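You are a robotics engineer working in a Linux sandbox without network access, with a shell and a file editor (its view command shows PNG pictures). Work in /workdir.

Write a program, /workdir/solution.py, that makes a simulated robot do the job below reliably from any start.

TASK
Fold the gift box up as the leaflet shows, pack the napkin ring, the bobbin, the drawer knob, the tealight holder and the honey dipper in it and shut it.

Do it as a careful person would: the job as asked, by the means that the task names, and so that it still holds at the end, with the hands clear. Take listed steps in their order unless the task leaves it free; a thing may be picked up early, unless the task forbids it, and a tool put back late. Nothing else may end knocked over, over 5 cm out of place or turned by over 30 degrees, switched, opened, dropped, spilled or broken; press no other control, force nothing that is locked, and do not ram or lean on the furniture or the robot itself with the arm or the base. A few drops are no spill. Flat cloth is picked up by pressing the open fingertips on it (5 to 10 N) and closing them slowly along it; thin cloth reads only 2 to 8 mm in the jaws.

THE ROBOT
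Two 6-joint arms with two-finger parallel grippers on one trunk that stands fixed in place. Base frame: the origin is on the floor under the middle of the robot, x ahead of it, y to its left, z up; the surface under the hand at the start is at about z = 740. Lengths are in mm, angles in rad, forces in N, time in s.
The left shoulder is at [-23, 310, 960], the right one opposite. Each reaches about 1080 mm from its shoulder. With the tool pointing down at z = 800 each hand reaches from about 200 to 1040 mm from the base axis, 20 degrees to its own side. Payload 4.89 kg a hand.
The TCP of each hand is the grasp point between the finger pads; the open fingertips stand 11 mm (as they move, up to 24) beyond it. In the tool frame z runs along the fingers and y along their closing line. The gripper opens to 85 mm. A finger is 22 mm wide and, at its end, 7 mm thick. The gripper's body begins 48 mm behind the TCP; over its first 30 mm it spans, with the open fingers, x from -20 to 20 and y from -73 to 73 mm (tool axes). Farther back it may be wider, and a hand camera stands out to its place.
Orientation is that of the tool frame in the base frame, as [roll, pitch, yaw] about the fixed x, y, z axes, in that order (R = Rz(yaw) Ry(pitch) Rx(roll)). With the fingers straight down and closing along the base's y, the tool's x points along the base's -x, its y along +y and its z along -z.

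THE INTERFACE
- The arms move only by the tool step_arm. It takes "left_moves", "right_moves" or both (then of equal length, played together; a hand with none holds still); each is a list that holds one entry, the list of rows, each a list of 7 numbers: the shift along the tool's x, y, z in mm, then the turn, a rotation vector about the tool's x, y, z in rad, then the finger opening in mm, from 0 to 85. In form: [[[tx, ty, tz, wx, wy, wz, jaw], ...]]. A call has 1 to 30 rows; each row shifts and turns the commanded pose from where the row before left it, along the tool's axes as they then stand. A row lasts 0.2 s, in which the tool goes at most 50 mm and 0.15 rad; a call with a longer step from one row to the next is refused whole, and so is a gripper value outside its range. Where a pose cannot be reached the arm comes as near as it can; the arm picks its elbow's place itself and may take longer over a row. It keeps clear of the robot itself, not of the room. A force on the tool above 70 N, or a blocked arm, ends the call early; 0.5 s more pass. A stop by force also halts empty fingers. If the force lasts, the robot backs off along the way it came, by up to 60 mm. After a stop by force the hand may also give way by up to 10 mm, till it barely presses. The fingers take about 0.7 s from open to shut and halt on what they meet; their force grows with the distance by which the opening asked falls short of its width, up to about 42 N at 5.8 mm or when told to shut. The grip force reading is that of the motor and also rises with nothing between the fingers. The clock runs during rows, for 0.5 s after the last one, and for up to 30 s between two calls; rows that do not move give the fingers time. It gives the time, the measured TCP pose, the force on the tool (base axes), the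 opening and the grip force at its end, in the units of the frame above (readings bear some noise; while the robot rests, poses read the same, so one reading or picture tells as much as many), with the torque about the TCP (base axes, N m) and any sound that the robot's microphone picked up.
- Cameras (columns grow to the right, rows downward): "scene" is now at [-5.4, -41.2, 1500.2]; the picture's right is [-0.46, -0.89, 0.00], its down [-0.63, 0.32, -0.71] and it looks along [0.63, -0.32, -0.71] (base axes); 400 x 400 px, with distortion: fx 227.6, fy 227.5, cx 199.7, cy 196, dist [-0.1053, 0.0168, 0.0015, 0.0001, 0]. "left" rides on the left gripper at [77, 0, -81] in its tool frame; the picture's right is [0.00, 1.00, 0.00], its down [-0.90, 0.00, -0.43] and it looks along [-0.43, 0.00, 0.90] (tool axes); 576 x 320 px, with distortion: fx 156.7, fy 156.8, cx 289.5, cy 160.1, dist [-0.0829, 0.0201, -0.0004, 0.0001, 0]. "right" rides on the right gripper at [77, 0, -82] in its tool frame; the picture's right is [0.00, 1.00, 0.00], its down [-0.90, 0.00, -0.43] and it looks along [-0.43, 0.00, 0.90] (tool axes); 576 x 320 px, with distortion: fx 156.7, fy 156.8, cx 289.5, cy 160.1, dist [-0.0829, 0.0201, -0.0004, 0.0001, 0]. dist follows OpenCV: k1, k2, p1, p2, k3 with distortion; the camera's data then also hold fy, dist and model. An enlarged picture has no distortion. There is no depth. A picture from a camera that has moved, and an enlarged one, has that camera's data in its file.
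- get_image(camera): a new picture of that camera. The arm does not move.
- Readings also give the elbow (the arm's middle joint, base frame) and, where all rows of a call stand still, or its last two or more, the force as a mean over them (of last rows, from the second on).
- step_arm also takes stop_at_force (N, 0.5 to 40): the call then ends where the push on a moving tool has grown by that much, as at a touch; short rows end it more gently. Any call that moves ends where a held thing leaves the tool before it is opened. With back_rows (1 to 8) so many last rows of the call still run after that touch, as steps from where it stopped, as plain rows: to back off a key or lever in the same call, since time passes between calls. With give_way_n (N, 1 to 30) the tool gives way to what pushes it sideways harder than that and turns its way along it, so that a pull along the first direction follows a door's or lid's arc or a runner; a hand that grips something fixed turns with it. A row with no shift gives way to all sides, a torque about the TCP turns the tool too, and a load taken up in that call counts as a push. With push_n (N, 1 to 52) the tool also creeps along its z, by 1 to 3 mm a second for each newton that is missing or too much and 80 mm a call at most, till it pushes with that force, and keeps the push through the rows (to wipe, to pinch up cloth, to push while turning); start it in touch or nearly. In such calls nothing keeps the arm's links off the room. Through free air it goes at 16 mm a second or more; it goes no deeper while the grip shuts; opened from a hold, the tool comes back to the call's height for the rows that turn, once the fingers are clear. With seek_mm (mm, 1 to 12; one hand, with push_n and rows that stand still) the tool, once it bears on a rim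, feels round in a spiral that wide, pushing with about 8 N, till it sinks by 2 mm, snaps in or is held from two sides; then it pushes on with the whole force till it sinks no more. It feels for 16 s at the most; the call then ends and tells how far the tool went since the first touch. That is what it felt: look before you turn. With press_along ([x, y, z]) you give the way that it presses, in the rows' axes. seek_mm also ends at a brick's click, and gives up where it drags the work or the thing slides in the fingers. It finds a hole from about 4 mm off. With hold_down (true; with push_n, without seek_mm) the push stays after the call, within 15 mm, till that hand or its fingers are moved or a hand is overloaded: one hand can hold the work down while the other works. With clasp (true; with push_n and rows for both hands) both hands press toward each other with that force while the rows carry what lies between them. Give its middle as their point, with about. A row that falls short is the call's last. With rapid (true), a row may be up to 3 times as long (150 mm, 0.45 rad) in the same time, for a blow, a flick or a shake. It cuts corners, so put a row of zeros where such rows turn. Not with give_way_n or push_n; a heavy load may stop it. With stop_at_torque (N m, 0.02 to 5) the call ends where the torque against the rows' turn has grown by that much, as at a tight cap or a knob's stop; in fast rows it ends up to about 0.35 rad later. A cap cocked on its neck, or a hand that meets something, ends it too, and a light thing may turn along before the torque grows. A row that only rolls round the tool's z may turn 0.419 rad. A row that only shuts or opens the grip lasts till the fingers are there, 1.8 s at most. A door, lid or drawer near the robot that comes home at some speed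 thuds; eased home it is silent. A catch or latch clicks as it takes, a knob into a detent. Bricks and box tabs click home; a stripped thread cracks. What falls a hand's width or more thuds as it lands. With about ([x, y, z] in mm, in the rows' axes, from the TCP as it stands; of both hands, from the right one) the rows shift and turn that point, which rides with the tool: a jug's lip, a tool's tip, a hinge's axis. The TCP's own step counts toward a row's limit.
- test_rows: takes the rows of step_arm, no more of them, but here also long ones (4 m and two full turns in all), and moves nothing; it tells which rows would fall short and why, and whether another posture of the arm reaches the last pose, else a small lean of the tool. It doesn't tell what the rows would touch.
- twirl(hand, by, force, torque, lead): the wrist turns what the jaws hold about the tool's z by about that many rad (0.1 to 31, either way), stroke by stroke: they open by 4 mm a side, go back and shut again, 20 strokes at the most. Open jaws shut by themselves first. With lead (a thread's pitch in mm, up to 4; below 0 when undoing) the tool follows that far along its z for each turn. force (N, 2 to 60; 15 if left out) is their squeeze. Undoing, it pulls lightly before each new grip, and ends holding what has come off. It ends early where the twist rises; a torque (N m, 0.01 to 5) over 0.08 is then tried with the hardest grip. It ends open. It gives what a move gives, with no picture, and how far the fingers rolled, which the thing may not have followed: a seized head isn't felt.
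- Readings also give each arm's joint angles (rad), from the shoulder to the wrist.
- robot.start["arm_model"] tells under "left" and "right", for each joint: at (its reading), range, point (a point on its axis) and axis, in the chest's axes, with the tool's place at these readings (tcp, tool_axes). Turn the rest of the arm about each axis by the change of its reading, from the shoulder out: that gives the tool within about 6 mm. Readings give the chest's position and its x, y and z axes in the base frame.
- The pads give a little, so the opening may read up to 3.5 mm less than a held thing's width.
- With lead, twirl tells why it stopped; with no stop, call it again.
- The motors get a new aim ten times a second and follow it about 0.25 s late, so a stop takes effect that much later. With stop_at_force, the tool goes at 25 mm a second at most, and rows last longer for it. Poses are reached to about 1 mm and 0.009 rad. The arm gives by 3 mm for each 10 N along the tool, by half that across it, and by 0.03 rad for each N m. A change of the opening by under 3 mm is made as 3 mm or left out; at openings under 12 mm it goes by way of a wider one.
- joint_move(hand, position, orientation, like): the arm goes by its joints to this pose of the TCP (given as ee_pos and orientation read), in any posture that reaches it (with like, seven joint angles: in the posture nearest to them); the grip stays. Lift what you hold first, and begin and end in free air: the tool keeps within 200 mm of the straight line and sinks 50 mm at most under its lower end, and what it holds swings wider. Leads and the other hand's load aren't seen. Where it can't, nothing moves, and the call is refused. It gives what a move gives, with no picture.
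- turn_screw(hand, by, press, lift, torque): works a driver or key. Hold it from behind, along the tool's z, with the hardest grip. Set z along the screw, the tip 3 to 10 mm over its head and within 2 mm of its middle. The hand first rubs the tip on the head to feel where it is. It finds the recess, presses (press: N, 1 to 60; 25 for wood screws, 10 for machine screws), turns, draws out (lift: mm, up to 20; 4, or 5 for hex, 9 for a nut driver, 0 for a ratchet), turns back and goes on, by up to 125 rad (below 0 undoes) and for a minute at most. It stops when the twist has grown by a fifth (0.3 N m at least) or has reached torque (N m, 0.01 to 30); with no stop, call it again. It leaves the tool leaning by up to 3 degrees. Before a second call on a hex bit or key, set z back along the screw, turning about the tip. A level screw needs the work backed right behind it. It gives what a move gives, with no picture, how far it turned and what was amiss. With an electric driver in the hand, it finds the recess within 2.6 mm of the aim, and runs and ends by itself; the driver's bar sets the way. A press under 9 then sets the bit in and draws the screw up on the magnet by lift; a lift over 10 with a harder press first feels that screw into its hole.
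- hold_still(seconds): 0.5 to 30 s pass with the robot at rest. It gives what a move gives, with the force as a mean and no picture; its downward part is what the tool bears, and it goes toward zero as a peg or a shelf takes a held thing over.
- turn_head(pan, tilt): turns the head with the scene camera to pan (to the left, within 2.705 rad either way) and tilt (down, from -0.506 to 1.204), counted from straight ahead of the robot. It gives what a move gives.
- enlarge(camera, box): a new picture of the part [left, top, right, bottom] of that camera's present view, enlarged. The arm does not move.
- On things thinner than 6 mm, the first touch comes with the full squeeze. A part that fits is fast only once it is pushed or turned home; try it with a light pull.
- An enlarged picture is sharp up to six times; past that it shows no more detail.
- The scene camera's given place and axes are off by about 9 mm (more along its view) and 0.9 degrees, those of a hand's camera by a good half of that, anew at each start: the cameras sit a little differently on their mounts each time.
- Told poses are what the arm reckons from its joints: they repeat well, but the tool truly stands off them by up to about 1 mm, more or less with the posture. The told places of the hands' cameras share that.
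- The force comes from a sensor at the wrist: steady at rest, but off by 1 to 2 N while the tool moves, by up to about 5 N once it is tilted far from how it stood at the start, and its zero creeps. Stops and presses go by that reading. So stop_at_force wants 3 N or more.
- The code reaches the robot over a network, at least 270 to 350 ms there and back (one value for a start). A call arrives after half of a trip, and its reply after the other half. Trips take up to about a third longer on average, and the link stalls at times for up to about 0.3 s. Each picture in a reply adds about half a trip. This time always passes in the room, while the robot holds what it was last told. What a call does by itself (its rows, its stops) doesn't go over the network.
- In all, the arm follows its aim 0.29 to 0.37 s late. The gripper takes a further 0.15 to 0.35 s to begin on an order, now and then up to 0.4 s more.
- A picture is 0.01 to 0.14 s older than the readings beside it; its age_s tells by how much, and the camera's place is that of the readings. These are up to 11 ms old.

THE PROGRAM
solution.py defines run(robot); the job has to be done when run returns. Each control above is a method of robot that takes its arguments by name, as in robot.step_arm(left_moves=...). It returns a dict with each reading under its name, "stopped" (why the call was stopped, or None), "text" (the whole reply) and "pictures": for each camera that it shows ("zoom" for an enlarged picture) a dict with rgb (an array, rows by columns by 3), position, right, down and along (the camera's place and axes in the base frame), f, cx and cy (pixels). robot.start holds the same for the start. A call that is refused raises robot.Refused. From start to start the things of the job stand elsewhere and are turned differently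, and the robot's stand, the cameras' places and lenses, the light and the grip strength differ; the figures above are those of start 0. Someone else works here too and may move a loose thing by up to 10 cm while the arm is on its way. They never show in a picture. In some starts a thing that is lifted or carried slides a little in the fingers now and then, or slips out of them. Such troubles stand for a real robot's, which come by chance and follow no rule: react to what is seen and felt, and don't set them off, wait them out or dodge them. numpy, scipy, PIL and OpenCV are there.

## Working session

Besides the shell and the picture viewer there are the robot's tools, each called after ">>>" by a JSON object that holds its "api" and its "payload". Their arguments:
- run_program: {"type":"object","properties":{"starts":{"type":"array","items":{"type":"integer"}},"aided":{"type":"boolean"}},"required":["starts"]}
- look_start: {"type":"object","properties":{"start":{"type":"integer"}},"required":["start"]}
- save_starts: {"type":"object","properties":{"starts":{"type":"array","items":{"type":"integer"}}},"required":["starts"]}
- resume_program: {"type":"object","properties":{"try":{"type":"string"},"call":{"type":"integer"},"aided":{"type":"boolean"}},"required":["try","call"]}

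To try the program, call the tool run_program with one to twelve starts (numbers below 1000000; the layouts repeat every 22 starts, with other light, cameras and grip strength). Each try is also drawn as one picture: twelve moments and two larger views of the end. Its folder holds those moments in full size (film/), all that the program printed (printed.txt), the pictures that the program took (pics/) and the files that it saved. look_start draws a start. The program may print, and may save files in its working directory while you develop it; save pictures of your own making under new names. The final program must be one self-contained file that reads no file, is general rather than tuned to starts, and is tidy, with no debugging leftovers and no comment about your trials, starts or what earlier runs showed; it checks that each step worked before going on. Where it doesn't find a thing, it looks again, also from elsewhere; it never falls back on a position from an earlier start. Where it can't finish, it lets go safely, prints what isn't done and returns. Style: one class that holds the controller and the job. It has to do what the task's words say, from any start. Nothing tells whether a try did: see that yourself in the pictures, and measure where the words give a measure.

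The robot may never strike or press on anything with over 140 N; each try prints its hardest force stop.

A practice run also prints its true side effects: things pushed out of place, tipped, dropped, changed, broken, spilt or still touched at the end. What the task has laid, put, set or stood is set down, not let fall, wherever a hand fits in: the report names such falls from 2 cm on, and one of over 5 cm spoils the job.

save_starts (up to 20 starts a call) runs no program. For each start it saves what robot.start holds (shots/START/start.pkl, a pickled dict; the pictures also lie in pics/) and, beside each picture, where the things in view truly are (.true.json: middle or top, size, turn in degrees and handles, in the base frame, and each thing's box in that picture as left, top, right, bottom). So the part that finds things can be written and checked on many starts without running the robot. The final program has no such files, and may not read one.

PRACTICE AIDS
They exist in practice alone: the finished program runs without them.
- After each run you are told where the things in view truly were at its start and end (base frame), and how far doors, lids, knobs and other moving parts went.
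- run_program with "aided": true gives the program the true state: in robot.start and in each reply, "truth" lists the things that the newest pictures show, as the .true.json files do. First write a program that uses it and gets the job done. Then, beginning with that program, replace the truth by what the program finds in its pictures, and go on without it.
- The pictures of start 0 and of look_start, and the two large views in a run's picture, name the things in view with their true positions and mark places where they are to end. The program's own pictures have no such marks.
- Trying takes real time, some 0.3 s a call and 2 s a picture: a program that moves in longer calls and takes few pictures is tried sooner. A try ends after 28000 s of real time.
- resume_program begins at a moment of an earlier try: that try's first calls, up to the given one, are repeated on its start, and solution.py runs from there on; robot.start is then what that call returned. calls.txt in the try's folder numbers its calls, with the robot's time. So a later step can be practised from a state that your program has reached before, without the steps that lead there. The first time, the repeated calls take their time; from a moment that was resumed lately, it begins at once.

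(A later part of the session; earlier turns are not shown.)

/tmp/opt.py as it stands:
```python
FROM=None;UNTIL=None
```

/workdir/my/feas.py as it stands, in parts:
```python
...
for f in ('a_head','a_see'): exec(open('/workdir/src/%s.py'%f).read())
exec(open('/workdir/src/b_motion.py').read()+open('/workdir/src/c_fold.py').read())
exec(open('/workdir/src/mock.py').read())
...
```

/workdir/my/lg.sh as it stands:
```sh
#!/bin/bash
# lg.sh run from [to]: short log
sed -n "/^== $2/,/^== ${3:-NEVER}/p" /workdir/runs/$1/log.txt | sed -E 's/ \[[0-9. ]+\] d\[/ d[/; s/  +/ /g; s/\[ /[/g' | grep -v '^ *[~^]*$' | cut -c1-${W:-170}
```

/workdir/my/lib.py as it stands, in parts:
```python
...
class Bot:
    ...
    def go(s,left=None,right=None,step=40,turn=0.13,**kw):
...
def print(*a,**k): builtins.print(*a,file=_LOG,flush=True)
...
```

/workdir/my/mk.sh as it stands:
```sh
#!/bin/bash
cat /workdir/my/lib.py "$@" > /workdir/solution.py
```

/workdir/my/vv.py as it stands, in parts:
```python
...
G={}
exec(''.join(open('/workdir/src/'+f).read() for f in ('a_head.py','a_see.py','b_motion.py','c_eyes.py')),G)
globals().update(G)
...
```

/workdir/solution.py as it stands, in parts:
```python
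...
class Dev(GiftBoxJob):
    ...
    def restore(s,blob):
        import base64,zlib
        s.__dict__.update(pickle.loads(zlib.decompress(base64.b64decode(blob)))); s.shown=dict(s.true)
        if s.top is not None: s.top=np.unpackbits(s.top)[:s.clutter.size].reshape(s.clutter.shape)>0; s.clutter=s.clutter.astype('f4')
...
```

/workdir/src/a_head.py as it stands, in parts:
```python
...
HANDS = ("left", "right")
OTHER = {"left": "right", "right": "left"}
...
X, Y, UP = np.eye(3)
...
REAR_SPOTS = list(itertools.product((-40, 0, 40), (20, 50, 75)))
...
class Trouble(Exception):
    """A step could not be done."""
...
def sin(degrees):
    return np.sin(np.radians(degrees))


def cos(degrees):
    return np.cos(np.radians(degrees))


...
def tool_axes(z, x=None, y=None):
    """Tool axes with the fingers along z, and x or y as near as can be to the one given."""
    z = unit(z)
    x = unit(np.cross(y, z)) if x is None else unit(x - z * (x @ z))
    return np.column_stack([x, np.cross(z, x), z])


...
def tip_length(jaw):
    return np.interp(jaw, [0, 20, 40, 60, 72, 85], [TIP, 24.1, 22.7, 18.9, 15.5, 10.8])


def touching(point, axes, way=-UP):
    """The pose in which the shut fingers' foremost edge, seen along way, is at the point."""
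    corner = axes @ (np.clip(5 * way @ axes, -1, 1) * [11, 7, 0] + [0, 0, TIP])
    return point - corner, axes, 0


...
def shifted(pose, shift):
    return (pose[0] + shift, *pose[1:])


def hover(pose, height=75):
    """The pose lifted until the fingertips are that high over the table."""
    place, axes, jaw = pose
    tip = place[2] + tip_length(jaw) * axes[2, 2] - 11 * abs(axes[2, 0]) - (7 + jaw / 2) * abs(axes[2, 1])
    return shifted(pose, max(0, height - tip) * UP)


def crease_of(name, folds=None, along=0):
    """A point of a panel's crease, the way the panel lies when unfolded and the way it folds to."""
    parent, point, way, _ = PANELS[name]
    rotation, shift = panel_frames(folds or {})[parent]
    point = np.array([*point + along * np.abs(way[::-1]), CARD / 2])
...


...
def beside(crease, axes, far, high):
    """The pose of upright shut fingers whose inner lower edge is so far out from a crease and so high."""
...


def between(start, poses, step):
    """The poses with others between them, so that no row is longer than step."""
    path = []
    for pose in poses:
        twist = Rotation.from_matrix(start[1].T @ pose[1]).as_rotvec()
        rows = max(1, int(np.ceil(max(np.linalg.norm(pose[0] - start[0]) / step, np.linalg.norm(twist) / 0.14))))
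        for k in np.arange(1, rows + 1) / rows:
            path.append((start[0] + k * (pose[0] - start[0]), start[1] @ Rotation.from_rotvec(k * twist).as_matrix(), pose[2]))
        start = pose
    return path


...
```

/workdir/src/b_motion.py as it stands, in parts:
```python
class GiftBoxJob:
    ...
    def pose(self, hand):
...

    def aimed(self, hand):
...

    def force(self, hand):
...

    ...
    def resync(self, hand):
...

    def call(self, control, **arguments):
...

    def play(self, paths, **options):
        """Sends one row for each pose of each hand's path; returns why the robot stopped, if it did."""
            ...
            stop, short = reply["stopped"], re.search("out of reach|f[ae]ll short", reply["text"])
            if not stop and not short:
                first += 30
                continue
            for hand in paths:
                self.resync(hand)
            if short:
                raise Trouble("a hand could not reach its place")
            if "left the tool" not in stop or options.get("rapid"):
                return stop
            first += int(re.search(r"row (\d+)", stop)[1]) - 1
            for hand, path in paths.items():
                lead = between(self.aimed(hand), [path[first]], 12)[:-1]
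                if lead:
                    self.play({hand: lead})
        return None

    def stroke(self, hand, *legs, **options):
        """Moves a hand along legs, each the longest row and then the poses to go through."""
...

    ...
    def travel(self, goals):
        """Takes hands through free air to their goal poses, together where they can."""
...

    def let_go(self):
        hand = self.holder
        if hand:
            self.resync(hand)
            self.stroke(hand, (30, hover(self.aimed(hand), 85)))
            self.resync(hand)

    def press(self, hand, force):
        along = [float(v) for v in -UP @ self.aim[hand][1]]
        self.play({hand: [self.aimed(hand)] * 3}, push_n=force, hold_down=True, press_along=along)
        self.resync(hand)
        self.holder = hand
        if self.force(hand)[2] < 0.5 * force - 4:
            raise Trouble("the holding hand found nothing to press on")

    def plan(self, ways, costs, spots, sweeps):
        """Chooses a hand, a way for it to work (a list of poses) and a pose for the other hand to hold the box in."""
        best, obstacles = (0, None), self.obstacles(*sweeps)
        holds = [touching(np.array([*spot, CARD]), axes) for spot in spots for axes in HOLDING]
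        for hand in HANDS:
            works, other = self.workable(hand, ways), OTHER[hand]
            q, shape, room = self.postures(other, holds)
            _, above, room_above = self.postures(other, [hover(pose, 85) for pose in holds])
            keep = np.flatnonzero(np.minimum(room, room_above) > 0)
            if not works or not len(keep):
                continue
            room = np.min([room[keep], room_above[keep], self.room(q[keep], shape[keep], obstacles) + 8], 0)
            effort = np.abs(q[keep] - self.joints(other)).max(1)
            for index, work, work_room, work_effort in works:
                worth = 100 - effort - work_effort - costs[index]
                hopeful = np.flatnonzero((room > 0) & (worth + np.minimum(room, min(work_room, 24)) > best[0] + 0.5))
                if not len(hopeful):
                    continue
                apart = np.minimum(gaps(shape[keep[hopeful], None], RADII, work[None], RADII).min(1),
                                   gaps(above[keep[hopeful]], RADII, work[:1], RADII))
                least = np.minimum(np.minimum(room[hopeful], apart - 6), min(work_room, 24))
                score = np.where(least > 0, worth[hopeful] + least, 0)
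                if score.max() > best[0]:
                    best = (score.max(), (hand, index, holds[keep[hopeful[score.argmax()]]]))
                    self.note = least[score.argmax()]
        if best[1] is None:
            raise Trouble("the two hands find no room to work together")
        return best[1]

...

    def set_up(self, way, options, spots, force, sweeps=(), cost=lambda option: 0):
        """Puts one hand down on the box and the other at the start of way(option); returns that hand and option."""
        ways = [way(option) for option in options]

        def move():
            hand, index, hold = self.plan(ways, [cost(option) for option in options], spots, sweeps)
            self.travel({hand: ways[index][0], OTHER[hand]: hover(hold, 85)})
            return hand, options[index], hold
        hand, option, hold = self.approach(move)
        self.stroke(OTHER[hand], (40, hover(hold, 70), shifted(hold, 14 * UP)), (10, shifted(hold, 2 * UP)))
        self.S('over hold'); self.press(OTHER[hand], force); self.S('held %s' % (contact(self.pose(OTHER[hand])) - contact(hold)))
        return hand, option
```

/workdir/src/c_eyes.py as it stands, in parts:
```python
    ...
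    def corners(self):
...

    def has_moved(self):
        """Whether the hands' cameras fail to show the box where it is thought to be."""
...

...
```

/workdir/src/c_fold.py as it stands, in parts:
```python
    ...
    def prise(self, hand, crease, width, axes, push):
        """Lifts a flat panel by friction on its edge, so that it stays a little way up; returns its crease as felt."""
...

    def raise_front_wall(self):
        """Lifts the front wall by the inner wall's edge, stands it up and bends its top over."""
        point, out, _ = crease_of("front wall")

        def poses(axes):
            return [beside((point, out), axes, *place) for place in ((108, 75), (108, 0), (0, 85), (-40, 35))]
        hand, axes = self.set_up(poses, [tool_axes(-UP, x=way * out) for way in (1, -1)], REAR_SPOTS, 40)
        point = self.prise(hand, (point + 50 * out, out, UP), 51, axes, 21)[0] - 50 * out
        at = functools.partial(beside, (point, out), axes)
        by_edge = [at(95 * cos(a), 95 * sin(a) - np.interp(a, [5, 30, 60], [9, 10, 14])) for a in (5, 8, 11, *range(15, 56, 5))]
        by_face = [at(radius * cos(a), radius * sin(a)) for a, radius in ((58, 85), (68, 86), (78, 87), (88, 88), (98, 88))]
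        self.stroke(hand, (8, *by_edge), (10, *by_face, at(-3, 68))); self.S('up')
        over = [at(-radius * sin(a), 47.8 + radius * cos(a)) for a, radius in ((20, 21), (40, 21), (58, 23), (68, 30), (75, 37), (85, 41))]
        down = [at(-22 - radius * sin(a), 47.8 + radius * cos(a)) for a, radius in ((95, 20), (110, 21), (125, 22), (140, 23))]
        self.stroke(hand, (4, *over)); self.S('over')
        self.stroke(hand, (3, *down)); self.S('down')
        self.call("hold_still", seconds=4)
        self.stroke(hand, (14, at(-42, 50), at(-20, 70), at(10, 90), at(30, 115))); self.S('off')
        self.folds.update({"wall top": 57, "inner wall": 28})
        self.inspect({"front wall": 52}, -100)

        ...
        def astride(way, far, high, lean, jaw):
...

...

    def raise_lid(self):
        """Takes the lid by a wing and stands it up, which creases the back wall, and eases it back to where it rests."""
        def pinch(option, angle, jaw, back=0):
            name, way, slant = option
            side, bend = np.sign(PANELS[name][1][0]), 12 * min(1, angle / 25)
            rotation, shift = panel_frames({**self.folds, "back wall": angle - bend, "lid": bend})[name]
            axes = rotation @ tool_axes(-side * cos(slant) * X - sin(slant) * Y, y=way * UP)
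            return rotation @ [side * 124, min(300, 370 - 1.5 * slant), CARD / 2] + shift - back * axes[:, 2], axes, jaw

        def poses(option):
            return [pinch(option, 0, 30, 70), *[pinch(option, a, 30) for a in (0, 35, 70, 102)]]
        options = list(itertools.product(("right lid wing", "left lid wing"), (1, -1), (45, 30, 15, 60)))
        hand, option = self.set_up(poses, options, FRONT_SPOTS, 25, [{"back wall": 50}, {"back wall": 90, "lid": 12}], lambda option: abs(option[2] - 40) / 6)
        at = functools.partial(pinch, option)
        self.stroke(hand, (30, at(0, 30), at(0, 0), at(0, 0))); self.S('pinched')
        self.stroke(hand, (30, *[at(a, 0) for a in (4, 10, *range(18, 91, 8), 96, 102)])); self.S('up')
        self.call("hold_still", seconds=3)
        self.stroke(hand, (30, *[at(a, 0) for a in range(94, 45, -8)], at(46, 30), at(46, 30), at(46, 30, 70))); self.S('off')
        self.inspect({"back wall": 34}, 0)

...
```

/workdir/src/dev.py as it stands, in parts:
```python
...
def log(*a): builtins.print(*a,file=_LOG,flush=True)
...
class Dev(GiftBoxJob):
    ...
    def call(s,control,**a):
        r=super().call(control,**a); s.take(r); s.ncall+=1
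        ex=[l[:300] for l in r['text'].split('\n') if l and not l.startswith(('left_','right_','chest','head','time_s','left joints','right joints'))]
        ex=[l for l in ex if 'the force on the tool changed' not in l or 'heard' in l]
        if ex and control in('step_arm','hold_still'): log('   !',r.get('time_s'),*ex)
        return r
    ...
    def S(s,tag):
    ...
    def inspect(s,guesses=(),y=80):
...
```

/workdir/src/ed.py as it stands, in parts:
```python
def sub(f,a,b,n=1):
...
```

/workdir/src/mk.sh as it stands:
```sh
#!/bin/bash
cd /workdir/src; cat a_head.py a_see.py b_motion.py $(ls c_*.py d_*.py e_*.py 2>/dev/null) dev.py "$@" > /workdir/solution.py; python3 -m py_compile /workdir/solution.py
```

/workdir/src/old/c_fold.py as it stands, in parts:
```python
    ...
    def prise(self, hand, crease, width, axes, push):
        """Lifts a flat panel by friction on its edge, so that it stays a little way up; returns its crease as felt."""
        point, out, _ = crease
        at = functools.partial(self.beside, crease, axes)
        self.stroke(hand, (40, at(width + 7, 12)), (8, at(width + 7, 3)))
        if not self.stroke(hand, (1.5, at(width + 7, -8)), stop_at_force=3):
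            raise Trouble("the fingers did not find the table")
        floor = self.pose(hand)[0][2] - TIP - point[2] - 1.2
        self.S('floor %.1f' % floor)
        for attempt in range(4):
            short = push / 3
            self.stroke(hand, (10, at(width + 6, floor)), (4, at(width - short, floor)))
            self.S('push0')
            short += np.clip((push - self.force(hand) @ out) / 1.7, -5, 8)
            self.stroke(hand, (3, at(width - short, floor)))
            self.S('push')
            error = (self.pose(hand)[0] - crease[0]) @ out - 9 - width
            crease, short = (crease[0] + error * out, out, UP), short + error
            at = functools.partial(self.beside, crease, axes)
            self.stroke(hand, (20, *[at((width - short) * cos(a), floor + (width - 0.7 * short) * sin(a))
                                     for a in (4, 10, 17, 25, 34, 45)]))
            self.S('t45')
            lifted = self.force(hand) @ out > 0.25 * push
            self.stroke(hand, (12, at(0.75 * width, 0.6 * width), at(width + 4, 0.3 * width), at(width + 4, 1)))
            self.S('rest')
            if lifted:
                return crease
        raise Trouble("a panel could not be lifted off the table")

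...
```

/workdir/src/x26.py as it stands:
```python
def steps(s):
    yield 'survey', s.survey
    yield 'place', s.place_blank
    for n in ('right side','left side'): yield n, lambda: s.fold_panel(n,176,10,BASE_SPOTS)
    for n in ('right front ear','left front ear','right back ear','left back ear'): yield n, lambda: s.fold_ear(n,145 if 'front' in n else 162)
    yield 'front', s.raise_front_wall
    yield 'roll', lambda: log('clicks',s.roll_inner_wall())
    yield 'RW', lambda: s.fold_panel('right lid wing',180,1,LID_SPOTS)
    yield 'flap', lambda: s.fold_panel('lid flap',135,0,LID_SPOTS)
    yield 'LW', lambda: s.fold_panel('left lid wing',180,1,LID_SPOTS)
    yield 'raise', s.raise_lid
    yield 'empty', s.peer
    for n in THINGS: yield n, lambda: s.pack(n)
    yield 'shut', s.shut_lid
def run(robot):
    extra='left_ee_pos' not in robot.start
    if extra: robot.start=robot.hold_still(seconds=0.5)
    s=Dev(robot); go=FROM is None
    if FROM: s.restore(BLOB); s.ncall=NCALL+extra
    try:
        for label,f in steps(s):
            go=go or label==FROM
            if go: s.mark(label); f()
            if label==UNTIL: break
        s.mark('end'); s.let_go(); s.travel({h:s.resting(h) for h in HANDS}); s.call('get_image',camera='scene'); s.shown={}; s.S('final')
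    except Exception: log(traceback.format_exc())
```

```bash
cd /workdir; W=200 my/lg.sh 068_start0 "front" RW; echo; W=220 my/lg.sh 068_start0 "shut"; echo;  W=220 my/lg.sh 068_start10 "shut"
```

```text
== front #120 t=276 cpu=16
plan right 1 spot [0. 75.] az 80 tilt 25 room 24 cpu 0.6
 fit [122, 123] ok [(182, 189), (84, 116)] d[-0.5 -0.9] 0.1 | LBE 88(81) RFE 81(75)
over hold #124 284.0 L [1.3 78.6 30. ] F [0 -1 1] j0 R [-0.3 -220.3 100.5] F [0 0 0] j0 d[0.7 0.1] -0.0 
held [0.3 -0.1 -2.9] #125 285.6 hold30 R [-0.8 -220. 101. ] F [0 0 0] j0 d[0.7 -0.3] -0.0 
floor -3.6 #127 289.5 hold39 R [-1.1 -220.1 22.9] F [1 0 1] j0 d[1.2 -0.7] -0.2 
push #129 292.6 hold38 R [0.4 -213.1 23.1] F [0 -21 3] j0 d[1.7 0.2] -0.2 
t45 #130 294.8 hold39 R [1.1 -198.1 56.6] F [0 -13 7] j0 d[1.9 0.2] -0.1 IW=34 WT=15
rest #131 296.7 hold38 R [-0.5 -219. 26.8] F [-1 1 1] j0 d[2.1 0.3] -0.2 IW=14 WT=2
up #132 303.5 hold37 R [0.3 -111.8 94.8] F [-1 -2 3] j0 d[2.6 0.2] -0.3 LFE=89 IW=20 RS=83 FW=85 WT=6 RFE=89
over #133 307.2 hold38 R [0.3 -74.6 79.7] F [-1 -5 7] j0 d[2.6 0.3] -0.3 LFE=110 IW=33 FW=93 WT=51 RFE=115
 ! 309.7 stops so far: 1, the hardest at 81 N stopped in row 8 (right hand): the force on the tool passed its limit at 81 N (the readings are from after the stop); the commanded pose is now the measur
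down #134 309.7 hold8 R [0.6 -74.9 70.2] F [0 1 5] j0 d[2.6 0.2] -0.3 LFE=90 IW=23 RS=92 FW=88 WT=89 RFE=90
 ! 314.5 stops so far: 1, the hardest at 81 N
 ! 317.4 stops so far: 1, the hardest at 81 N
off #136 317.4 hold6 R [0.2 -144.3 139.7] F [0 0 0] j0 d[2.8 -0.4] -0.3 LS=92 IW=16 FW=51 WT=48
 ! 319.0 stops so far: 1, the hardest at 81 N
 ! 321.6 stops so far: 1, the hardest at 81 N
 fit [139] ok [(303, 327)] d[-0.6 -3.2] 0.1 FW 49(51)+-1.4 | LBE 88(81) LFE 73(88) IW 28(16) WT 57(48) RFE 81(88)
 fit [139] ok [(335, 359)] d[-0.5 -3.5] 0.1 FW 48(51)+-1.3 | LBE 88(81) LFE 73(88) IW 28(16) WT 57(48) RFE 81(88)
== roll #139 t=322 cpu=17
plan right 0 spot [0. 50.] az 20 tilt 35 room 24 cpu 0.5
 ! 325.0 stops so far: 1, the hardest at 81 N
 fit [141, 142] ok [(176, 225), (322, 341)] d[-0.1 -2. ] 0.1 | LBE 88(81) LFE 73(88) IW 28(16) WT 57(48) RFE 81(88)
 ! 327.9 stops so far: 1, the hardest at 81 N
over hold #143 327.9 L [4.1 50.9 31. ] F [0 -1 1] j0 R [0.7 -155.5 116.1] F [1 0 0] j85 d[-0.5 -3.4] 0.1 
 ! 329.4 stops so far: 1, the hardest at 81 N
held [0. -0.8 -0.7] #144 329.4 hold37 R [0. -155.3 116.8] F [0 0 0] j85 d[0. -3.5] -0.0 
 ! 333.8 stops so far: 1, the hardest at 81 N
on #145 333.8 hold39 R [-0.1 -95.6 74.1] F [1 -8 -2] j56 d[0.5 -3.1] 0.2 FW=90
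 ! 339.2 stops so far: 1, the hardest at 81 N stopped in row 14 (right hand): the held thing left the tool; the commanded pose is now the measured one
 ! 340.4 stops so far: 1, the hardest at 81 N
rolled #147 340.4 hold40 R [0.7 -88.7 49.6] F [-1 -6 9] j32 d[0.9 -3. ] 0.1 IW=41 WT=98 tab [38.6 11.2]
 ! 343.2 stops so far: 1, the hardest at 81 N
 ! 345.7 stops so far: 1, the hardest at 81 N
nipped #149 345.7 hold41 R [1. -95. 51.2] F [-2 0 8] j20 d[1.2 -3. ] -0.1 IW=70 WT=89 tab [23.9 3.6]
 ! 347.5 stops so far: 1, the hardest at 81 N
sheared #150 347.5 hold39 R [1.2 -93.1 51.7] F [-4 -1 12] j22 d[1.3 -3.1] -0.0 LFE=93 RFE=93 tab [23.5 3.5]
 ! 353.7 heard: click, click stops so far: 1, the hardest at 81 N
open #151 353.7 hold41 R [0.8 -97.7 45.3] F [0 0 0] j30 d[1.6 -3.3] 0.1 LFE=90 IW=99 WT=80 RFE=90 tab [7.5 1.8]
 ! 358.3 stops so far: 1, the hardest at 81 N
pressed #152 358.3 hold39 R [-0.1 -96.8 72.7] F [-6 1 18] j0 d[1.9 -3.3] -0.0 IW=88 WT=91 tab [7.4 0.6]
 ! 360.0 stops so far: 1, the hardest at 81 N
off #153 360.0 hold41 R [0.2 -96.3 113.7] F [-1 1 0] j0 d[2.2 -3.4] -0.2 tab [7.5 0.6]
 ! 361.6 stops so far: 1, the hardest at 81 N
 ! 365.4 stops so far: 1, the hardest at 81 N
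 ! 367.1 stops so far: 1, the hardest at 81 N
 fit [157] ok [(353, 357)] d[0.8 0.3] -0.2 FW 89(89)+-0.9 | LBE 88(81)
 fit [157] ok [(353, 357)] d[0.8 0.3] -0.2 FW 89(89)+-0.9 | LBE 88(81)
clicks 2
== RW #157 t=367 cpu=18

== shut #271 t=611 cpu=26
shut ('left', (90, 0), 0, 21.906307663234372) #271 611.2 R [51. 14.3 152.7] F [0 -1 0] j85 d[0.9 -0.1] -0.2 tab [7.5 0.6]
 ! 614.0 stops so far: 1, the hardest at 81 N
 fit [273, 274] ok [(231, 234), (218, 221)] d[-0.6 1.3] 0.0 | LBE 88(84)
 ! 616.5 stops so far: 1, the hardest at 81 N
 ! 623.5 stops so far: 1, the hardest at 81 N
 ! 626.4 stops so far: 1, the hardest at 81 N
over #277 626.4 L [-0.5 77.3 61.2] F [1 -1 3] j80 R [-0.6 -125.5 55.5] F [0 -2 0] j0 d[1.1 -0.6] -0.1 LBE=90 lid=72 BW=90 tab [7.5 0.6]
 ! 630.4 stops so far: 1, the hardest at 81 N
tucked #278 630.4 L [-0.4 77.9 60.7] F [0 2 2] j81 R [0.1 -106.8 104.3] F [1 -5 1] j0 d[1.4 3. ] -0.3 lid=77 BW=88 flap=85 RBE=90 tab [7.5 0.6]
 ! 632.5 stops so far: 1, the hardest at 81 N
in #279 632.5 L [0.2 76.6 54.7] F [-1 6 11] j82 R [0.7 -111.3 78.2] F [1 -8 7] j0 d[1.3 2.3] -0.3 lid=82 flap=88 tab [7.5 0.4]
 ! 636.6 stops so far: 2, the hardest at 89 N stopped in row 16 (right hand): the force on the tool passed its limit at 89 N (the readings are from after the stop); the commanded pose is now the measured one
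home #280 636.6 L [1. 75.8 54.7] F [-1 -2 4] j81 R [0.2 -77.8 113.1] F [-1 -1 8] j0 d[2.6 0.1] -0.2 flap=86 IW=84 WT=95 tab [7.5 0.1]
 ! 638.7 stops so far: 2, the hardest at 89 N
 ! 640.8 stops so far: 2, the hardest at 89 N
 ! 644.3 stops so far: 2, the hardest at 89 N
 fit [284] FAILED [(91, 207)] d[14.8 34.3] 5.3 lid 90(59)+-8.0 | BW 90(81) flap 90(66) IW 90(84) RBE 84(89) WT 90(95)
 fit [284] ok [(88, 138)] d[0.8 19.9] -1.2 lid 22(59)+-2.9 | BW 90(81) flap 90(66) IW 90(84) RBE 84(89) WT 90(95)
 WRONG {'lid': (22, 58.7)}
== end #284 t=644 cpu=27
 ! 647.6 stops so far: 2, the hardest at 89 N
final #286 647.6 d[0.1 3.9] 0.1 LW=96 LBE=89 lid=59 BW=81 LS=90 flap=66 LFE=90 IW=84 RW=97 RBE=89 RS=90 FW=89 WT=95 RFE=90 tab [7.5 0.1]

== shut #304 t=742 cpu=23
shut ('left', (90, 0), 5, 21.46506270549427) #304 741.5 L [52.6 -13.4 153.1] F [-1 -1 0] j85 d[-1.3 2. ] 0.2 
 ! 745.9 stops so far: 1, the hardest at 70 N
 ! 750.3 stops so far: 1, the hardest at 70 N
 fit [307, 308] ok [(201, 220), (173, 232)] d[0.4 0. ] 0.5 | LBE 92(85) RBE -35(-43) RS 85(90) WT 90(33) IW 90(59)
 ! 753.3 stops so far: 1, the hardest at 70 N
 ! 760.4 stops so far: 1, the hardest at 70 N
 ! 764.1 stops so far: 1, the hardest at 70 N
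over #311 764.1 L [0.9 80.5 64.6] F [-1 8 10] j81 R [-0.3 -127.4 57.5] F [0 -7 5] j0 d[-0.9 8.9] 0.1 BW=92 LBE=118 lid=72 FW=22 LFE=90 WT=58 IW=86 RFE=90 tab [1.7 37.5]
 ! 765.4 stops so far: 1, the hardest at 70 N stopped in row 3 (left hand): the held thing left the tool; the commanded pose is now the measured one
 ! 766.7 stops so far: 1, the hardest at 70 N
 ! 770.3 stops so far: 1, the hardest at 70 N
tucked #314 770.3 L [0.8 78.7 62. ] F [1 1 2] j80 R [0.2 -106.7 105. ] F [-1 -6 0] j0 d[-0.5 3.9] 0.2 BW=89 LBE=95 lid=76 FW=30 LFE=79 WT=33 IW=59 RFE=80 flap=85
 ! 772.5 stops so far: 1, the hardest at 70 N
in #315 772.5 L [1.3 77. 52.3] F [1 2 4] j80 R [0.7 -110.1 75.5] F [0 -5 1] j0 d[-0.1 2.4] 0.3 lid=86 LFE=81 flap=89
 ! 776.8 stops so far: 1, the hardest at 70 N
home #316 776.8 L [0.4 75.3 50.9] F [0 -3 1] j79 R [0.2 -78.5 77.1] F [0 -3 2] j0 d[-1. -0.1] 0.2 BW=90 LBE=98 lid=90 FW=17 LFE=79 WT=28 IW=51 RFE=76 flap=79
 ! 778.8 stops so far: 1, the hardest at 70 N
 ! 783.5 stops so far: 1, the hardest at 70 N
 ! 786.6 stops so far: 1, the hardest at 70 N
 fit [320] ok [(178, 246)] d[-0.1 1.1] 0.4 lid 90(89)+-8.0 | RBE -35(-44) FW 52(20) LFE 90(79) WT 90(28) IW 90(51) RFE 90(76) flap 90(78)
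 fit [320] ok [(185, 253)] d[-0.9 1.1] 0.4 lid 89(89)+-1.6 | RBE -35(-44) FW 52(20) LFE 90(79) WT 90(28) IW 90(51) RFE 90(76) flap 90(78)
== end #320 t=787 cpu=23
 ! 789.9 stops so far: 1, the hardest at 70 N
final #322 789.9 d[-1.1 1.3] 0.3 BW=88 LBE=95 LS=89 RBE=-44 RS=87 lid=89 FW=20 LW=97 LFE=79 RW=97 WT=28 IW=51 RFE=76 flap=78
```

```bash
cd /workdir; cat > my/lg.sh <<'E'
#!/bin/bash
# lg.sh run from [to]: short log
sed -n "/^== $2/,/^== ${3:-NEVER}/p" /workdir/runs/$1/log.txt | sed -E 's/stops so far: [0-9]+, the hardest at [0-9]+ N//; s/ \(the readings are from.*//; s/ \[[0-9. ]+\] d\[/ d[/; s/  +/ /g; s/\[ /[/g' | grep -vE '^ *[~^]*$|^ ! [0-9.]+ *$' | grep -vE "${X:-NEVER}" | cut -c1-${W:-170}
E
W=200 my/lg.sh 068_start19 "shut"; X='fit|hold|held' my/lg.sh 068_start19 raise empty;  X='fit' my/lg.sh 068_start3 survey | head -20
```

```text
== shut #280 t=653 cpu=26
shut ('left', (90, 0), 0, 6.473446751121161) #280 653.1 R [51.7 13.4 152.8] F [-1 0 0] j85 d[1.3 2.9] -0.2 
 fit [282, 283] ok [(158, 213), (140, 198)] d[-1.6 1. ] 0.0 | lid 0(15) RBE 81(86) FW 46(42) WT 90(56) IW 90(48)
 ! 662.1 stopped in row 7 (left hand): the force on the tool passed its limit at 175 N
over #285 662.1 L [1.3 418.5 27.8] F [-1 -3 5] j84 R [0.3 -125.5 55.6] F [0 -3 0] j0 d[1.2 14.6] -0.1 LFE=84 FW=17 WT=72 IW=61 RFE=84 tab [-3.6 46.5]
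tucked #286 666.1 L [1.1 418.4 28.5] F [-1 -2 6] j84 R [1. -105.4 104.8] F [0 -2 -1] j0 d[1.4 14.6] -0.1 FW=31 WT=56 IW=48
Traceback (most recent call last):
 File "solution.py", line 1576, in run
 if go: s.mark(label); f()
 File "solution.py", line 1246, in shut_lid
 self.play({hand: [at(92 + lid, 69) for lid in lids], other: [tucking(axes, lid, 108) for lid in lids]})
 File "solution.py", line 583, in play
 reply = self.call("step_arm", **moves, **options)
 File "solution.py", line 1509, in call
 r=super().call(control,**a); s.take(r); s.ncall+=1
 File "solution.py", line 560, in call
 reply = getattr(self.robot, control)(**arguments)
Refused: row 1 steps farther than a row can; nothing moved
== raise #210 t=502 cpu=23
plan left 15 spot [40. -45.] az 260 tilt 35 room 20 cpu 0.8
 WRONG {'back wall': (36, 24.0)}
== empty #223 t=534 cpu=24
== survey #0 t=0 cpu=0
things [0.6 0.6 0.3 0.6 0.9] #18 31.5 L [4.2 -275. 257.4] F [-1 -1 0] j85 d[0.4 1.3] 0.1 
 found ('honey ', array([-1.5, -0.5])) ('tealig', array([-0.4, -1.6])) ('napkin', array([0., -2.])) ('bobbin', array([0.9, -1.2])) ('drawer', array([0.8, -1.5]))
== place #18 t=32 cpu=6
moves [('drag', array([-91.2, -91.2, -0. ])), ('swing', (-100, 6.449255246550166))] #18 31.5 L [4.2 -275. 257.4] F [-1 -1 0] j85 d[0.4 1.3] 0.1 
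refind napkin ring 0.7 [0.7964457928321824] #20 34.9 L [80.7 -164.2 103.7] F [0 -1 0] j68 d[0.4 1.3] 0.1 
lifted #23 41.4 L [80.9 -164.1 110.5] F [0 -1 0] j44 d[0.4 1.3] 0.1 
down #26 47.2 L [-44.6 -314.7 28.2] F [-1 -1 1] j44 d[0.4 1.3] 0.1 
set (array([-41.4, -314.9, 13. ]), 51.44925524655017) #28 50.8 L [-44.2 -314.8 107. ] F [0 -1 0] j85 d[0.4 1.3] 0.1 
refind honey dipper 6.1 [0.3757145086535067] #30 55.9 R [-140.9 -209.3 105.7] F [0 -1 0] j47 d[0.4 1.3] 0.1 
refind honey dipper 2.0 [0.25210190776213415] #32 58.2 R [-137.2 -211.6 106.3] F [0 0 0] j47 d[0.4 1.3] 0.1 
lifted #35 65.3 R [-137.4 -212.2 109.1] F [0 0 0] j14 d[0.4 1.3] 0.1 
down #38 71.2 R [-112.4 -337. 26.3] F [0 0 1] j14 d[0.5 1.2] 0.1 
set (array([-111.2, -336.2, 13. ]), 131.144407529265) #40 75.4 R [-111.7 -336.9 108.4] F [0 0 0] j85 d[0.5 1.2] 0.1 
Traceback (most recent call last):
 File "solution.py", line 1576, in run
 if go: s.mark(label); f()
 File "solution.py", line 1457, in place_blank
 self.clear_zone(np.max([footprint({}, *place) for place in places], 0))
 File "solution.py", line 1375, in clear_zone
```

```bash
cd /workdir/src; cp -r . old/v068 2>/dev/null; python3 - <<'E'
from ed import *
sub('dev.py',"        if ex and control","        ex=[l for l in ex if not l.startswith('stops so far')]\n        if ex and control")
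between('c_fold.py',"    def raise_front_wall(self):","    def raise_lid(self):",'''    def fold_front_wall(self):
        """Stands the front wall up, rolls its inner wall down over the ears and clicks its tabs home."""
        crease, flat = crease_of("front wall"), self.folds["front wall"] < 25

        def poses(option):
            axes = tool_axes(-UP, x=option[0] * Y)
            raising = [beside(crease, axes, *place) for place in ((108, 75), (108, 0), (0, 85), (-40, 35), (50, 115))]
            rolling = [astride(crease, option[1], *place, 40, 85) for place in ((80, 80), (34, 23))]
            return raising * flat + rolling + [rolled(crease, option[1], angle) for angle in (70, 150)]
        hand, (first, way) = self.set_up(poses, list(itertools.product((1, -1), repeat=2)), REAR_SPOTS, 42)
        if flat:
            crease = self.raise_front_wall(hand, crease, tool_axes(-UP, x=first * Y))
        locked = self.roll_inner_wall(hand, crease, way)
        self.folds.update({"wall top": 90, "inner wall": 90} if locked else {"wall top": 56, "inner wall": 50})
        self.folds.update({"right front ear": 90, "left front ear": 90})
        self.inspect({"front wall": 90 if locked else 51}, 0)

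    def raise_front_wall(self, hand, crease, axes):
        """Lifts the front wall by the inner wall's edge, stands it up and bends its top over; returns its crease as felt."""
        point, out, _ = crease
        point = self.prise(hand, (point + 50 * out, out, UP), 51, axes, 21)[0] - 50 * out
        at = functools.partial(beside, (point, out), axes)
        by_edge = [at(95 * cos(a), 95 * sin(a) - np.interp(a, [5, 30, 60], [9, 10, 14])) for a in (5, 8, 11, *range(15, 56, 5))]
        by_face = [at(radius * cos(a), radius * sin(a)) for a, radius in ((58, 85), (68, 86), (78, 87), (88, 88), (98, 88))]
        self.stroke(hand, (8, *by_edge), (10, *by_face, at(-3, 68))); self.S('up')
        over = [at(-radius * sin(a), 47.8 + radius * cos(a)) for a, radius in ((20, 21), (40, 21), (58, 23), (68, 30), (75, 37), (85, 41))]
        self.stroke(hand, (4, *over)); self.S('over')
        for back in (3.5, 6, 9, 1):    # the ears must lie flat against the wall, or the inner wall lands on them
            self.stroke(hand, (2, at(back - 41, 51.4))); self.S('back')
            down = [at(back - 22 - radius * sin(a), 47.8 + radius * cos(a)) for a, radius in ((95, 20), (110, 21), (125, 22), (140, 23))]
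            if not self.stroke(hand, (3, *down), stop_at_force=16):
                break
            self.S('stopped')
        self.S('down')
        self.call("hold_still", seconds=4)
        self.stroke(hand, (14, at(-40, 50), at(-20, 70), at(10, 90), at(50, 115))); self.S('off')
        self.folds.update({"front wall": 52, "wall top": 57, "inner wall": 28})
        return point - out, out, UP

    def roll_inner_wall(self, hand, crease, way):
        """Takes the front wall between the fingers and rolls the inner wall down; returns whether its tabs clicked home."""
        at, nip = functools.partial(astride, crease, way), functools.partial(nipping, crease, way)
        clicks = self.clicks
        self.stroke(hand, (25, at(80, 80, 40, 85), at(48, 30, 40, 85)),
                    (8, *[at(*place, 40, 85) for place in ((34, 23), (24, 26), (12, 33), (1, 38))]),
                    (4, at(1, 42, 40, 72), at(1, 42, 40, 60), at(1, 40, 40, 55)))
        self.S('on')
        self.stroke(hand, (4, *[rolled(crease, way, a) for a in range(70, 151, 8)]))
        self.S('rolled')
        self.call("hold_still", seconds=2)
        nips = [nip(inside, 18, -15) for inside in (22, 18, 14)]
        self.stroke(hand, (4, *nips, *[(*nips[-1][:2], 0)] * 3)); self.S('nipped')
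        for lean in (-4, -19) * 4:    # the tabs scrape over the base, and rocking walks them to their slots
            jaw = self.reading[hand + "_opening"]
            if self.clicks - clicks >= 2:
                break
            rocked = (*at(1 + 28 * sin(lean), 48.5 - 28 * cos(lean) + 2 * (lean > -10), lean, (jaw + 12) / 2)[:2], 0)
            self.stroke(hand, (1.5, rocked, rocked)); self.S('rock %d' % lean)
        wide = (*nip(8, 20, 0)[:2], 30)
        if self.clicks == clicks:
            self.stroke(hand, (5, *[rolled(crease, way, a) for a in range(150, 69, -16)], at(1, 42, 40, 85)),
                        (12, at(24, 26, 40, 85), at(48, 30, 40, 85), at(80, 80, 40, 85)))
            return False
        top = touching(crease[0] + [0, 4.2, 48.5], wide[1])
        self.stroke(hand, (4, *[(*self.aimed(hand)[:2], 30)] * 3, wide)); self.S('open')
        self.stroke(hand, (25, hover(wide, 66), *[hover(top, 66)] * 4), (8, shifted(top, 4 * UP)), (2, shifted(top, -8 * UP)))
        self.S('pressed')
        self.stroke(hand, (15, hover(top, 90)))
        self.S('off')
        return True

''')
sub('a_head.py',"def between(start",'''def astride(crease, way, far, high, lean, jaw):
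    """The pose in which the outer fingertip is so far out from the front wall's crease and so high."""
    point, out, _ = crease
    across, along = UP * sin(lean) - out * cos(lean), -out * sin(lean) - UP * cos(lean)
    return point + out * far + UP * high + across * jaw / 2 - along * tip_length(jaw), tool_axes(along, y=way * across), jaw


def nipping(crease, way, inside, high, lean):
    """The pose in which the outer finger holds the front wall upright and the inner fingertip is at that place."""
    jaw = (inside + 1) / cos(lean) if lean > 0 else (inside + 1) * cos(lean) + (high - 48.5) * sin(lean)
    return astride(crease, way, jaw * cos(lean) - inside, high - jaw * sin(lean), lean, jaw)


def rolled(crease, way, angle):
    """The nipping pose in which the inner wall is rolled over by that angle."""
    inside, high = 6.7 + 36 * sin(angle) - 1.5 * cos(angle), 48.5 + 36 * cos(angle) + 1.5 * sin(angle)
    return nipping(crease, way, inside, high, np.interp(angle, [70, 150], [40, -10]))


def between(start''')
between('b_motion.py',"    def set_up(self","NEVERMARK",'') if 0 else None
s=open('b_motion.py').read(); i=s.index("    def set_up(self")
s=s[:i]+'''    def set_up(self, way, options, spots, force, sweeps=(), cost=lambda option: 0):
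        """Puts one hand down on the box and the other at the start of way(option); returns that hand and option."""
        ways = [way(option) for option in options]
        for _ in range(4):
            hand, index, hold = self.plan(ways, [cost(option) for option in options], spots, sweeps)
            self.travel({hand: ways[index][0], OTHER[hand]: hover(hold, 85)})
            before = self.corners()
            if not self.stroke(OTHER[hand], (10, hover(hold, 70), shifted(hold, 4 * UP)), stop_at_force=8):
                self.press(OTHER[hand], force)
                self.S('held')
                if self.holder and not self.has_moved():
                    return hand, options[index]
            self.inspect()
        raise Trouble("the box does not stay in its place")
'''
open('b_motion.py','w').write(s)
between('b_motion.py',"    def let_go(self):","    def plan(self",'''    def let_go(self):
        """Lifts the hands that are down at the box."""
        for hand in sorted(HANDS, key=lambda hand: hand == self.holder):
            if hover(self.pose(hand), 70)[0][2] > self.pose(hand)[0][2]:
                self.resync(hand)
                self.stroke(hand, (30, hover(self.aimed(hand), 85)))
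                self.resync(hand)

    def press(self, hand, force):
        """Has a hand press down and go on pressing; it becomes the holder if it finds something to press on."""
        along = [float(v) for v in -UP @ self.aim[hand][1]]
        self.play({hand: [self.aimed(hand)] * 3}, push_n=force, hold_down=True, press_along=along)
        self.resync(hand)
        if self.force(hand)[2] > 0.5 * force - 4:
            self.holder = hand

''')
sub('b_motion.py',"            before = self.corners()\n            if not self.stroke","            if not self.stroke")
sub('b_motion.py','''            if "left the tool" not in stop or''','''            if "passed its limit" in stop or "blocked" in stop:
                raise Trouble("a hand ran into something")
            if "left the tool" not in stop or''')
s=open('x26.py').read()
s=s.replace("""    yield 'front', s.raise_front_wall
    yield 'roll', lambda: log('clicks',s.roll_inner_wall())
""","""    yield 'front', s.fold_front_wall
""")
open('x26.py','w').write(s)
E
cat ed.py; grep -h '!' ../runs/06[4-8]*/log.txt | sed -E 's/stops so far: [0-9]+, the hardest at [0-9]+ N//; s/[0-9.]+/N/g' | sort | uniq -c | sort -rn | head; ./go.sh x26.py 068_start19 front front
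```

```text
def sub(f,a,b,n=1):
    s=open(f).read(); assert s.count(a)>=1,(f,a); open(f,'w').write(s.replace(a,b) if n==0 else s.replace(a,b,n))
def between(f,a,b,new):
    s=open(f).read(); i=s.index(a); j=s.index(b,i) if b else len(s); open(f,'w').write(s[:i]+new+s[j:])
    235    ! N 
      3    ! N stopped in row N (left hand): the held thing left the tool; the commanded pose is now the measured one
      2    ! N  stopped in row N (right hand): the force on the tool passed its limit at N N (the readings are from after the stop); the commanded pose is now the measured one
      2    ! N  stopped in row N (left hand): the force on the tool passed its limit at N N (the readings are from after the stop); the commanded pose is now the measured one
      1    ! N right hand out of reach, approached as far as the arm can: row N (row N: the arm would meet the other arm; short by N mm and N rad)
      1    ! N heard: click, click 
      1    ! N heard: click, click
      1    ! N  stopped in row N (right hand): the held thing left the tool; the commanded pose is now the measured one
      1    ! N  stopped in row N (left hand): the held thing left the tool; the commanded pose is now the measured one
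resume 068_start19 call 130
```

```bash
cd /workdir/src; cat > go.sh <<'E'
#!/bin/bash
# go.sh xfile [run,run.. label] [until]: builds solution.py; with runs+label it resumes from that mark
cd /workdir/src
python3 - "$@" <<'PY'
import sys,re,zlib,base64
a=sys.argv[1:]+[None]*4
x,runs,label,until=a[:4]
o='FROM=None;UNTIL=%r\n'%(until or None)
if runs and runs!='-':
    o='FROM=%r;UNTIL=%r;BLOBS=[]\n'%(label,until or None)
    for run in runs.split(','):
        m=[l for l in open('/workdir/runs/%s/log.txt'%run) if l.startswith('== %s  '%label)][-1]
        n=int(re.search(r'#(\d+)',m)[1]); t=int(re.search(r't=(\d+)',m)[1])
        o+='BLOBS.append((%d,%d,%r))\n'%(t,n,base64.b64encode(zlib.compress(open('/workdir/runs/%s/s%03d.pkl'%(run,n),'rb').read())))
        print('resume',run,'call',n,'t',t)
open('/tmp/opt.py','w').write(o)
PY
./mk.sh /tmp/opt.py $1
E
python3 - <<'E'
from ed import *
sub('x26.py',"    if FROM: s.restore(BLOB); s.ncall=NCALL+extra","    if FROM: _,n,blob=min(BLOBS,key=lambda b:abs(b[0]-robot.start['time_s'])); s.restore(blob); s.ncall=n+extra")
sub('x26.py',"    except Exception:","    except BaseException:")
E
./go.sh x26.py 068_start19,068_start0,068_start10 front front
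```

```text
resume 068_start19 call 130 t 308
resume 068_start0 call 120 t 276
resume 068_start10 call 142 t 359
```

>>> {"api": "resume_program", "payload": {"try": "068_start19", "call": 130, "aided": true}}

```text
start 19: the program ran to its end; ended at 397 s after 32 calls; force stops 0; side effects: none; picture: runs/069_start19/film.png
truly, at the start (base frame, mm): gift box middle [698.0, -213.0, 741.0], turned -2.0 degrees; napkin ring middle [708.0, -513.0, 751.0], turned 176.0 degrees; gift box inside top [698.0, -211.0, 743.0], turned -2.0 degrees; bobbin middle [540.0, -464.0, 752.0], turned -68.0 degrees; drawer knob middle [755.0, -591.0, 752.0], turned 63.0 degrees; tealight holder middle [794.0, -505.0, 751.0], turned 171.0 degrees; honey dipper middle [880.0, -387.0, 751.0], turned 97.0 degrees; gift box left back ear middle [582.0, -84.0, 741.0], turned to 0.0 degrees (shut 90.0, open 0.0); gift box left lid wing middle [596.0, 40.0, 741.0], turned to 0.0 degrees (shut 90.0, open 0.0); gift box back wall middle [703.0, -87.0, 741.0], turned to -0.0 degrees (shut 90.0, open 0.0); gift box lid middle [707.0, 33.0, 741.0], turned to 0.0 degrees (shut 90.0, open 0.0); gift box left side middle [578.0, -209.0, 741.0], turned to 0.0 degrees (shut 90.0, open 0.0); gift box lid flap middle [711.0, 149.0, 741.0], turned to 0.0 degrees (shut 90.0, open 0.0); gift box right lid wing middle [818.0, 32.0, 741.0], turned to 0.0 degrees (shut 90.0, open 0.0); gift box right back ear middle [823.0, -92.0, 741.0], turned to 0.0 degrees (shut 90.0, open 0.0); gift box left front ear middle [573.0, -336.0, 741.0], turned to -0.0 degrees (shut 90.0, open 0.0)
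truly, at the end (base frame, mm): gift box middle [559.0, -134.0, 741.0], turned 6.0 degrees; napkin ring middle [708.0, -513.0, 751.0], turned 176.0 degrees; gift box inside top [559.0, -132.0, 743.0], turned 6.0 degrees; bobbin middle [540.0, -464.0, 752.0], turned -68.0 degrees; drawer knob middle [755.0, -591.0, 752.0], turned 63.0 degrees; tealight holder middle [794.0, -505.0, 751.0], turned 171.0 degrees; honey dipper middle [902.0, -438.0, 751.0], turned 96.0 degrees; vane middle [545.0, 483.0, 768.0], turned -90.0 degrees; vane middle [601.0, 483.0, 768.0], turned -90.0 degrees; vane hub middle [570.0, 655.0, 749.0], turned -90.0 degrees; vane middle [657.0, 483.0, 768.0], turned -90.0 degrees
truly, parts that move: gift box left back ear turns from 90 (shut) to 0 (open) degrees: 0 at the start, -77.4 to 158.5 on the way, 82.2 at the end; gift box left lid wing turns from 90 (shut) to 0 (open) degrees: 0 at the start, 0 to 0 on the way, 0 at the end; gift box back wall turns from 90 (shut) to 0 (open) degrees: -0 at the start, -0 to 0.5 on the way, 0 at the end; gift box lid turns from 90 (shut) to 0 (open) degrees: 0 at the start, -0.6 to 0 on the way, -0.1 at the end; gift box left side turns from 90 (shut) to 0 (open) degrees: 0 at the start, 0 to 160.4 on the way, 90.1 at the end; gift box lid flap turns from 90 (shut) to 0 (open) degrees: 0 at the start, 0 to 0 on the way, 0 at the end; gift box right lid wing turns from 90 (shut) to 0 (open) degrees: 0 at the start, 0 to 0 on the way, 0 at the end; gift box right back ear turns from 90 (shut) to 0 (open) degrees: 0 at the start, -78.5 to 158.1 on the way, 81.8 at the end
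```

>>> {"api": "resume_program", "payload": {"try": "068_start0", "call": 120, "aided": true}}

```text
start 0: the program ran to its end; ended at 364 s after 31 calls; force stops 0; side effects: none; picture: runs/070_start0/film.png
truly, at the start (base frame, mm): gift box middle [631.0, -224.0, 742.0], turned 11.0 degrees; napkin ring middle [700.0, -628.0, 751.0], turned -143.0 degrees; gift box inside top [631.0, -222.0, 743.0], turned 11.0 degrees; bobbin middle [533.0, -509.0, 752.0], turned -94.0 degrees; drawer knob middle [722.0, -516.0, 752.0], turned 5.0 degrees; tealight holder middle [903.0, -484.0, 751.0], turned 19.0 degrees; honey dipper middle [893.0, -601.0, 751.0], turned 82.0 degrees; gift box left lid wing middle [474.0, 0.0, 741.0], turned to 0.0 degrees (shut 90.0, open 0.0); gift box left back ear middle [489.0, -124.0, 742.0], turned to -0.0 degrees (shut 90.0, open 0.0); gift box lid middle [584.0, 18.0, 741.0], turned to 0.1 degrees (shut 90.0, open 0.0); gift box back wall middle [607.0, -100.0, 742.0], turned to -0.1 degrees (shut 90.0, open 0.0); gift box left side middle [512.0, -247.0, 742.0], turned to -0.0 degrees (shut 90.0, open 0.0); gift box lid flap middle [561.0, 132.0, 741.0], turned to -0.0 degrees (shut 90.0, open 0.0); gift box left front ear middle [537.0, -372.0, 742.0], turned to -0.0 degrees (shut 90.0, open 0.0); gift box inner wall middle [666.0, -400.0, 742.0], turned to 0.0 degrees (shut 90.0, open 0.0); gift box right lid wing middle [692.0, 43.0, 741.0], turned to 0.0 degrees (shut 90.0, open 0.0)
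truly, at the end (base frame, mm): gift box middle [561.0, -135.0, 742.0], turned 6.0 degrees; napkin ring middle [700.0, -628.0, 751.0], turned -143.0 degrees; gift box inside top [561.0, -133.0, 743.0], turned 6.0 degrees; bobbin middle [533.0, -509.0, 752.0], turned -94.0 degrees; drawer knob middle [722.0, -516.0, 752.0], turned 5.0 degrees; tealight holder middle [903.0, -484.0, 751.0], turned 19.0 degrees; honey dipper middle [893.0, -601.0, 751.0], turned 82.0 degrees; vane middle [545.0, 433.0, 768.0], turned -90.0 degrees; vane hub middle [570.0, 605.0, 749.0], turned -90.0 degrees; vane middle [601.0, 433.0, 768.0], turned -90.0 degrees
truly, parts that move: gift box left lid wing turns from 90 (shut) to 0 (open) degrees: 0 at the start, 0 to 0 on the way, 0 at the end; gift box left back ear turns from 90 (shut) to 0 (open) degrees: -0 at the start, -77.2 to 157.5 on the way, 81 at the end; gift box lid turns from 90 (shut) to 0 (open) degrees: 0.1 at the start, -0.6 to 0.1 on the way, 0 at the end; gift box back wall turns from 90 (shut) to 0 (open) degrees: -0.1 at the start, -0.1 to 0.5 on the way, -0 at the end; gift box left side turns from 90 (shut) to 0 (open) degrees: -0 at the start, -0 to 160.4 on the way, 90.3 at the end; gift box lid flap turns from 90 (shut) to 0 (open) degrees: -0 at the start, -0 to -0 on the way, -0 at the end; gift box left front ear turns from 90 (shut) to 0 (open) degrees: -0 at the start, -77.3 to 141.8 on the way, 89.6 at the end; gift box inner wall turns from 90 (shut) to 0 (open) degrees: 0 at the start, 0 to 116.1 on the way, 94.8 at the end
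```

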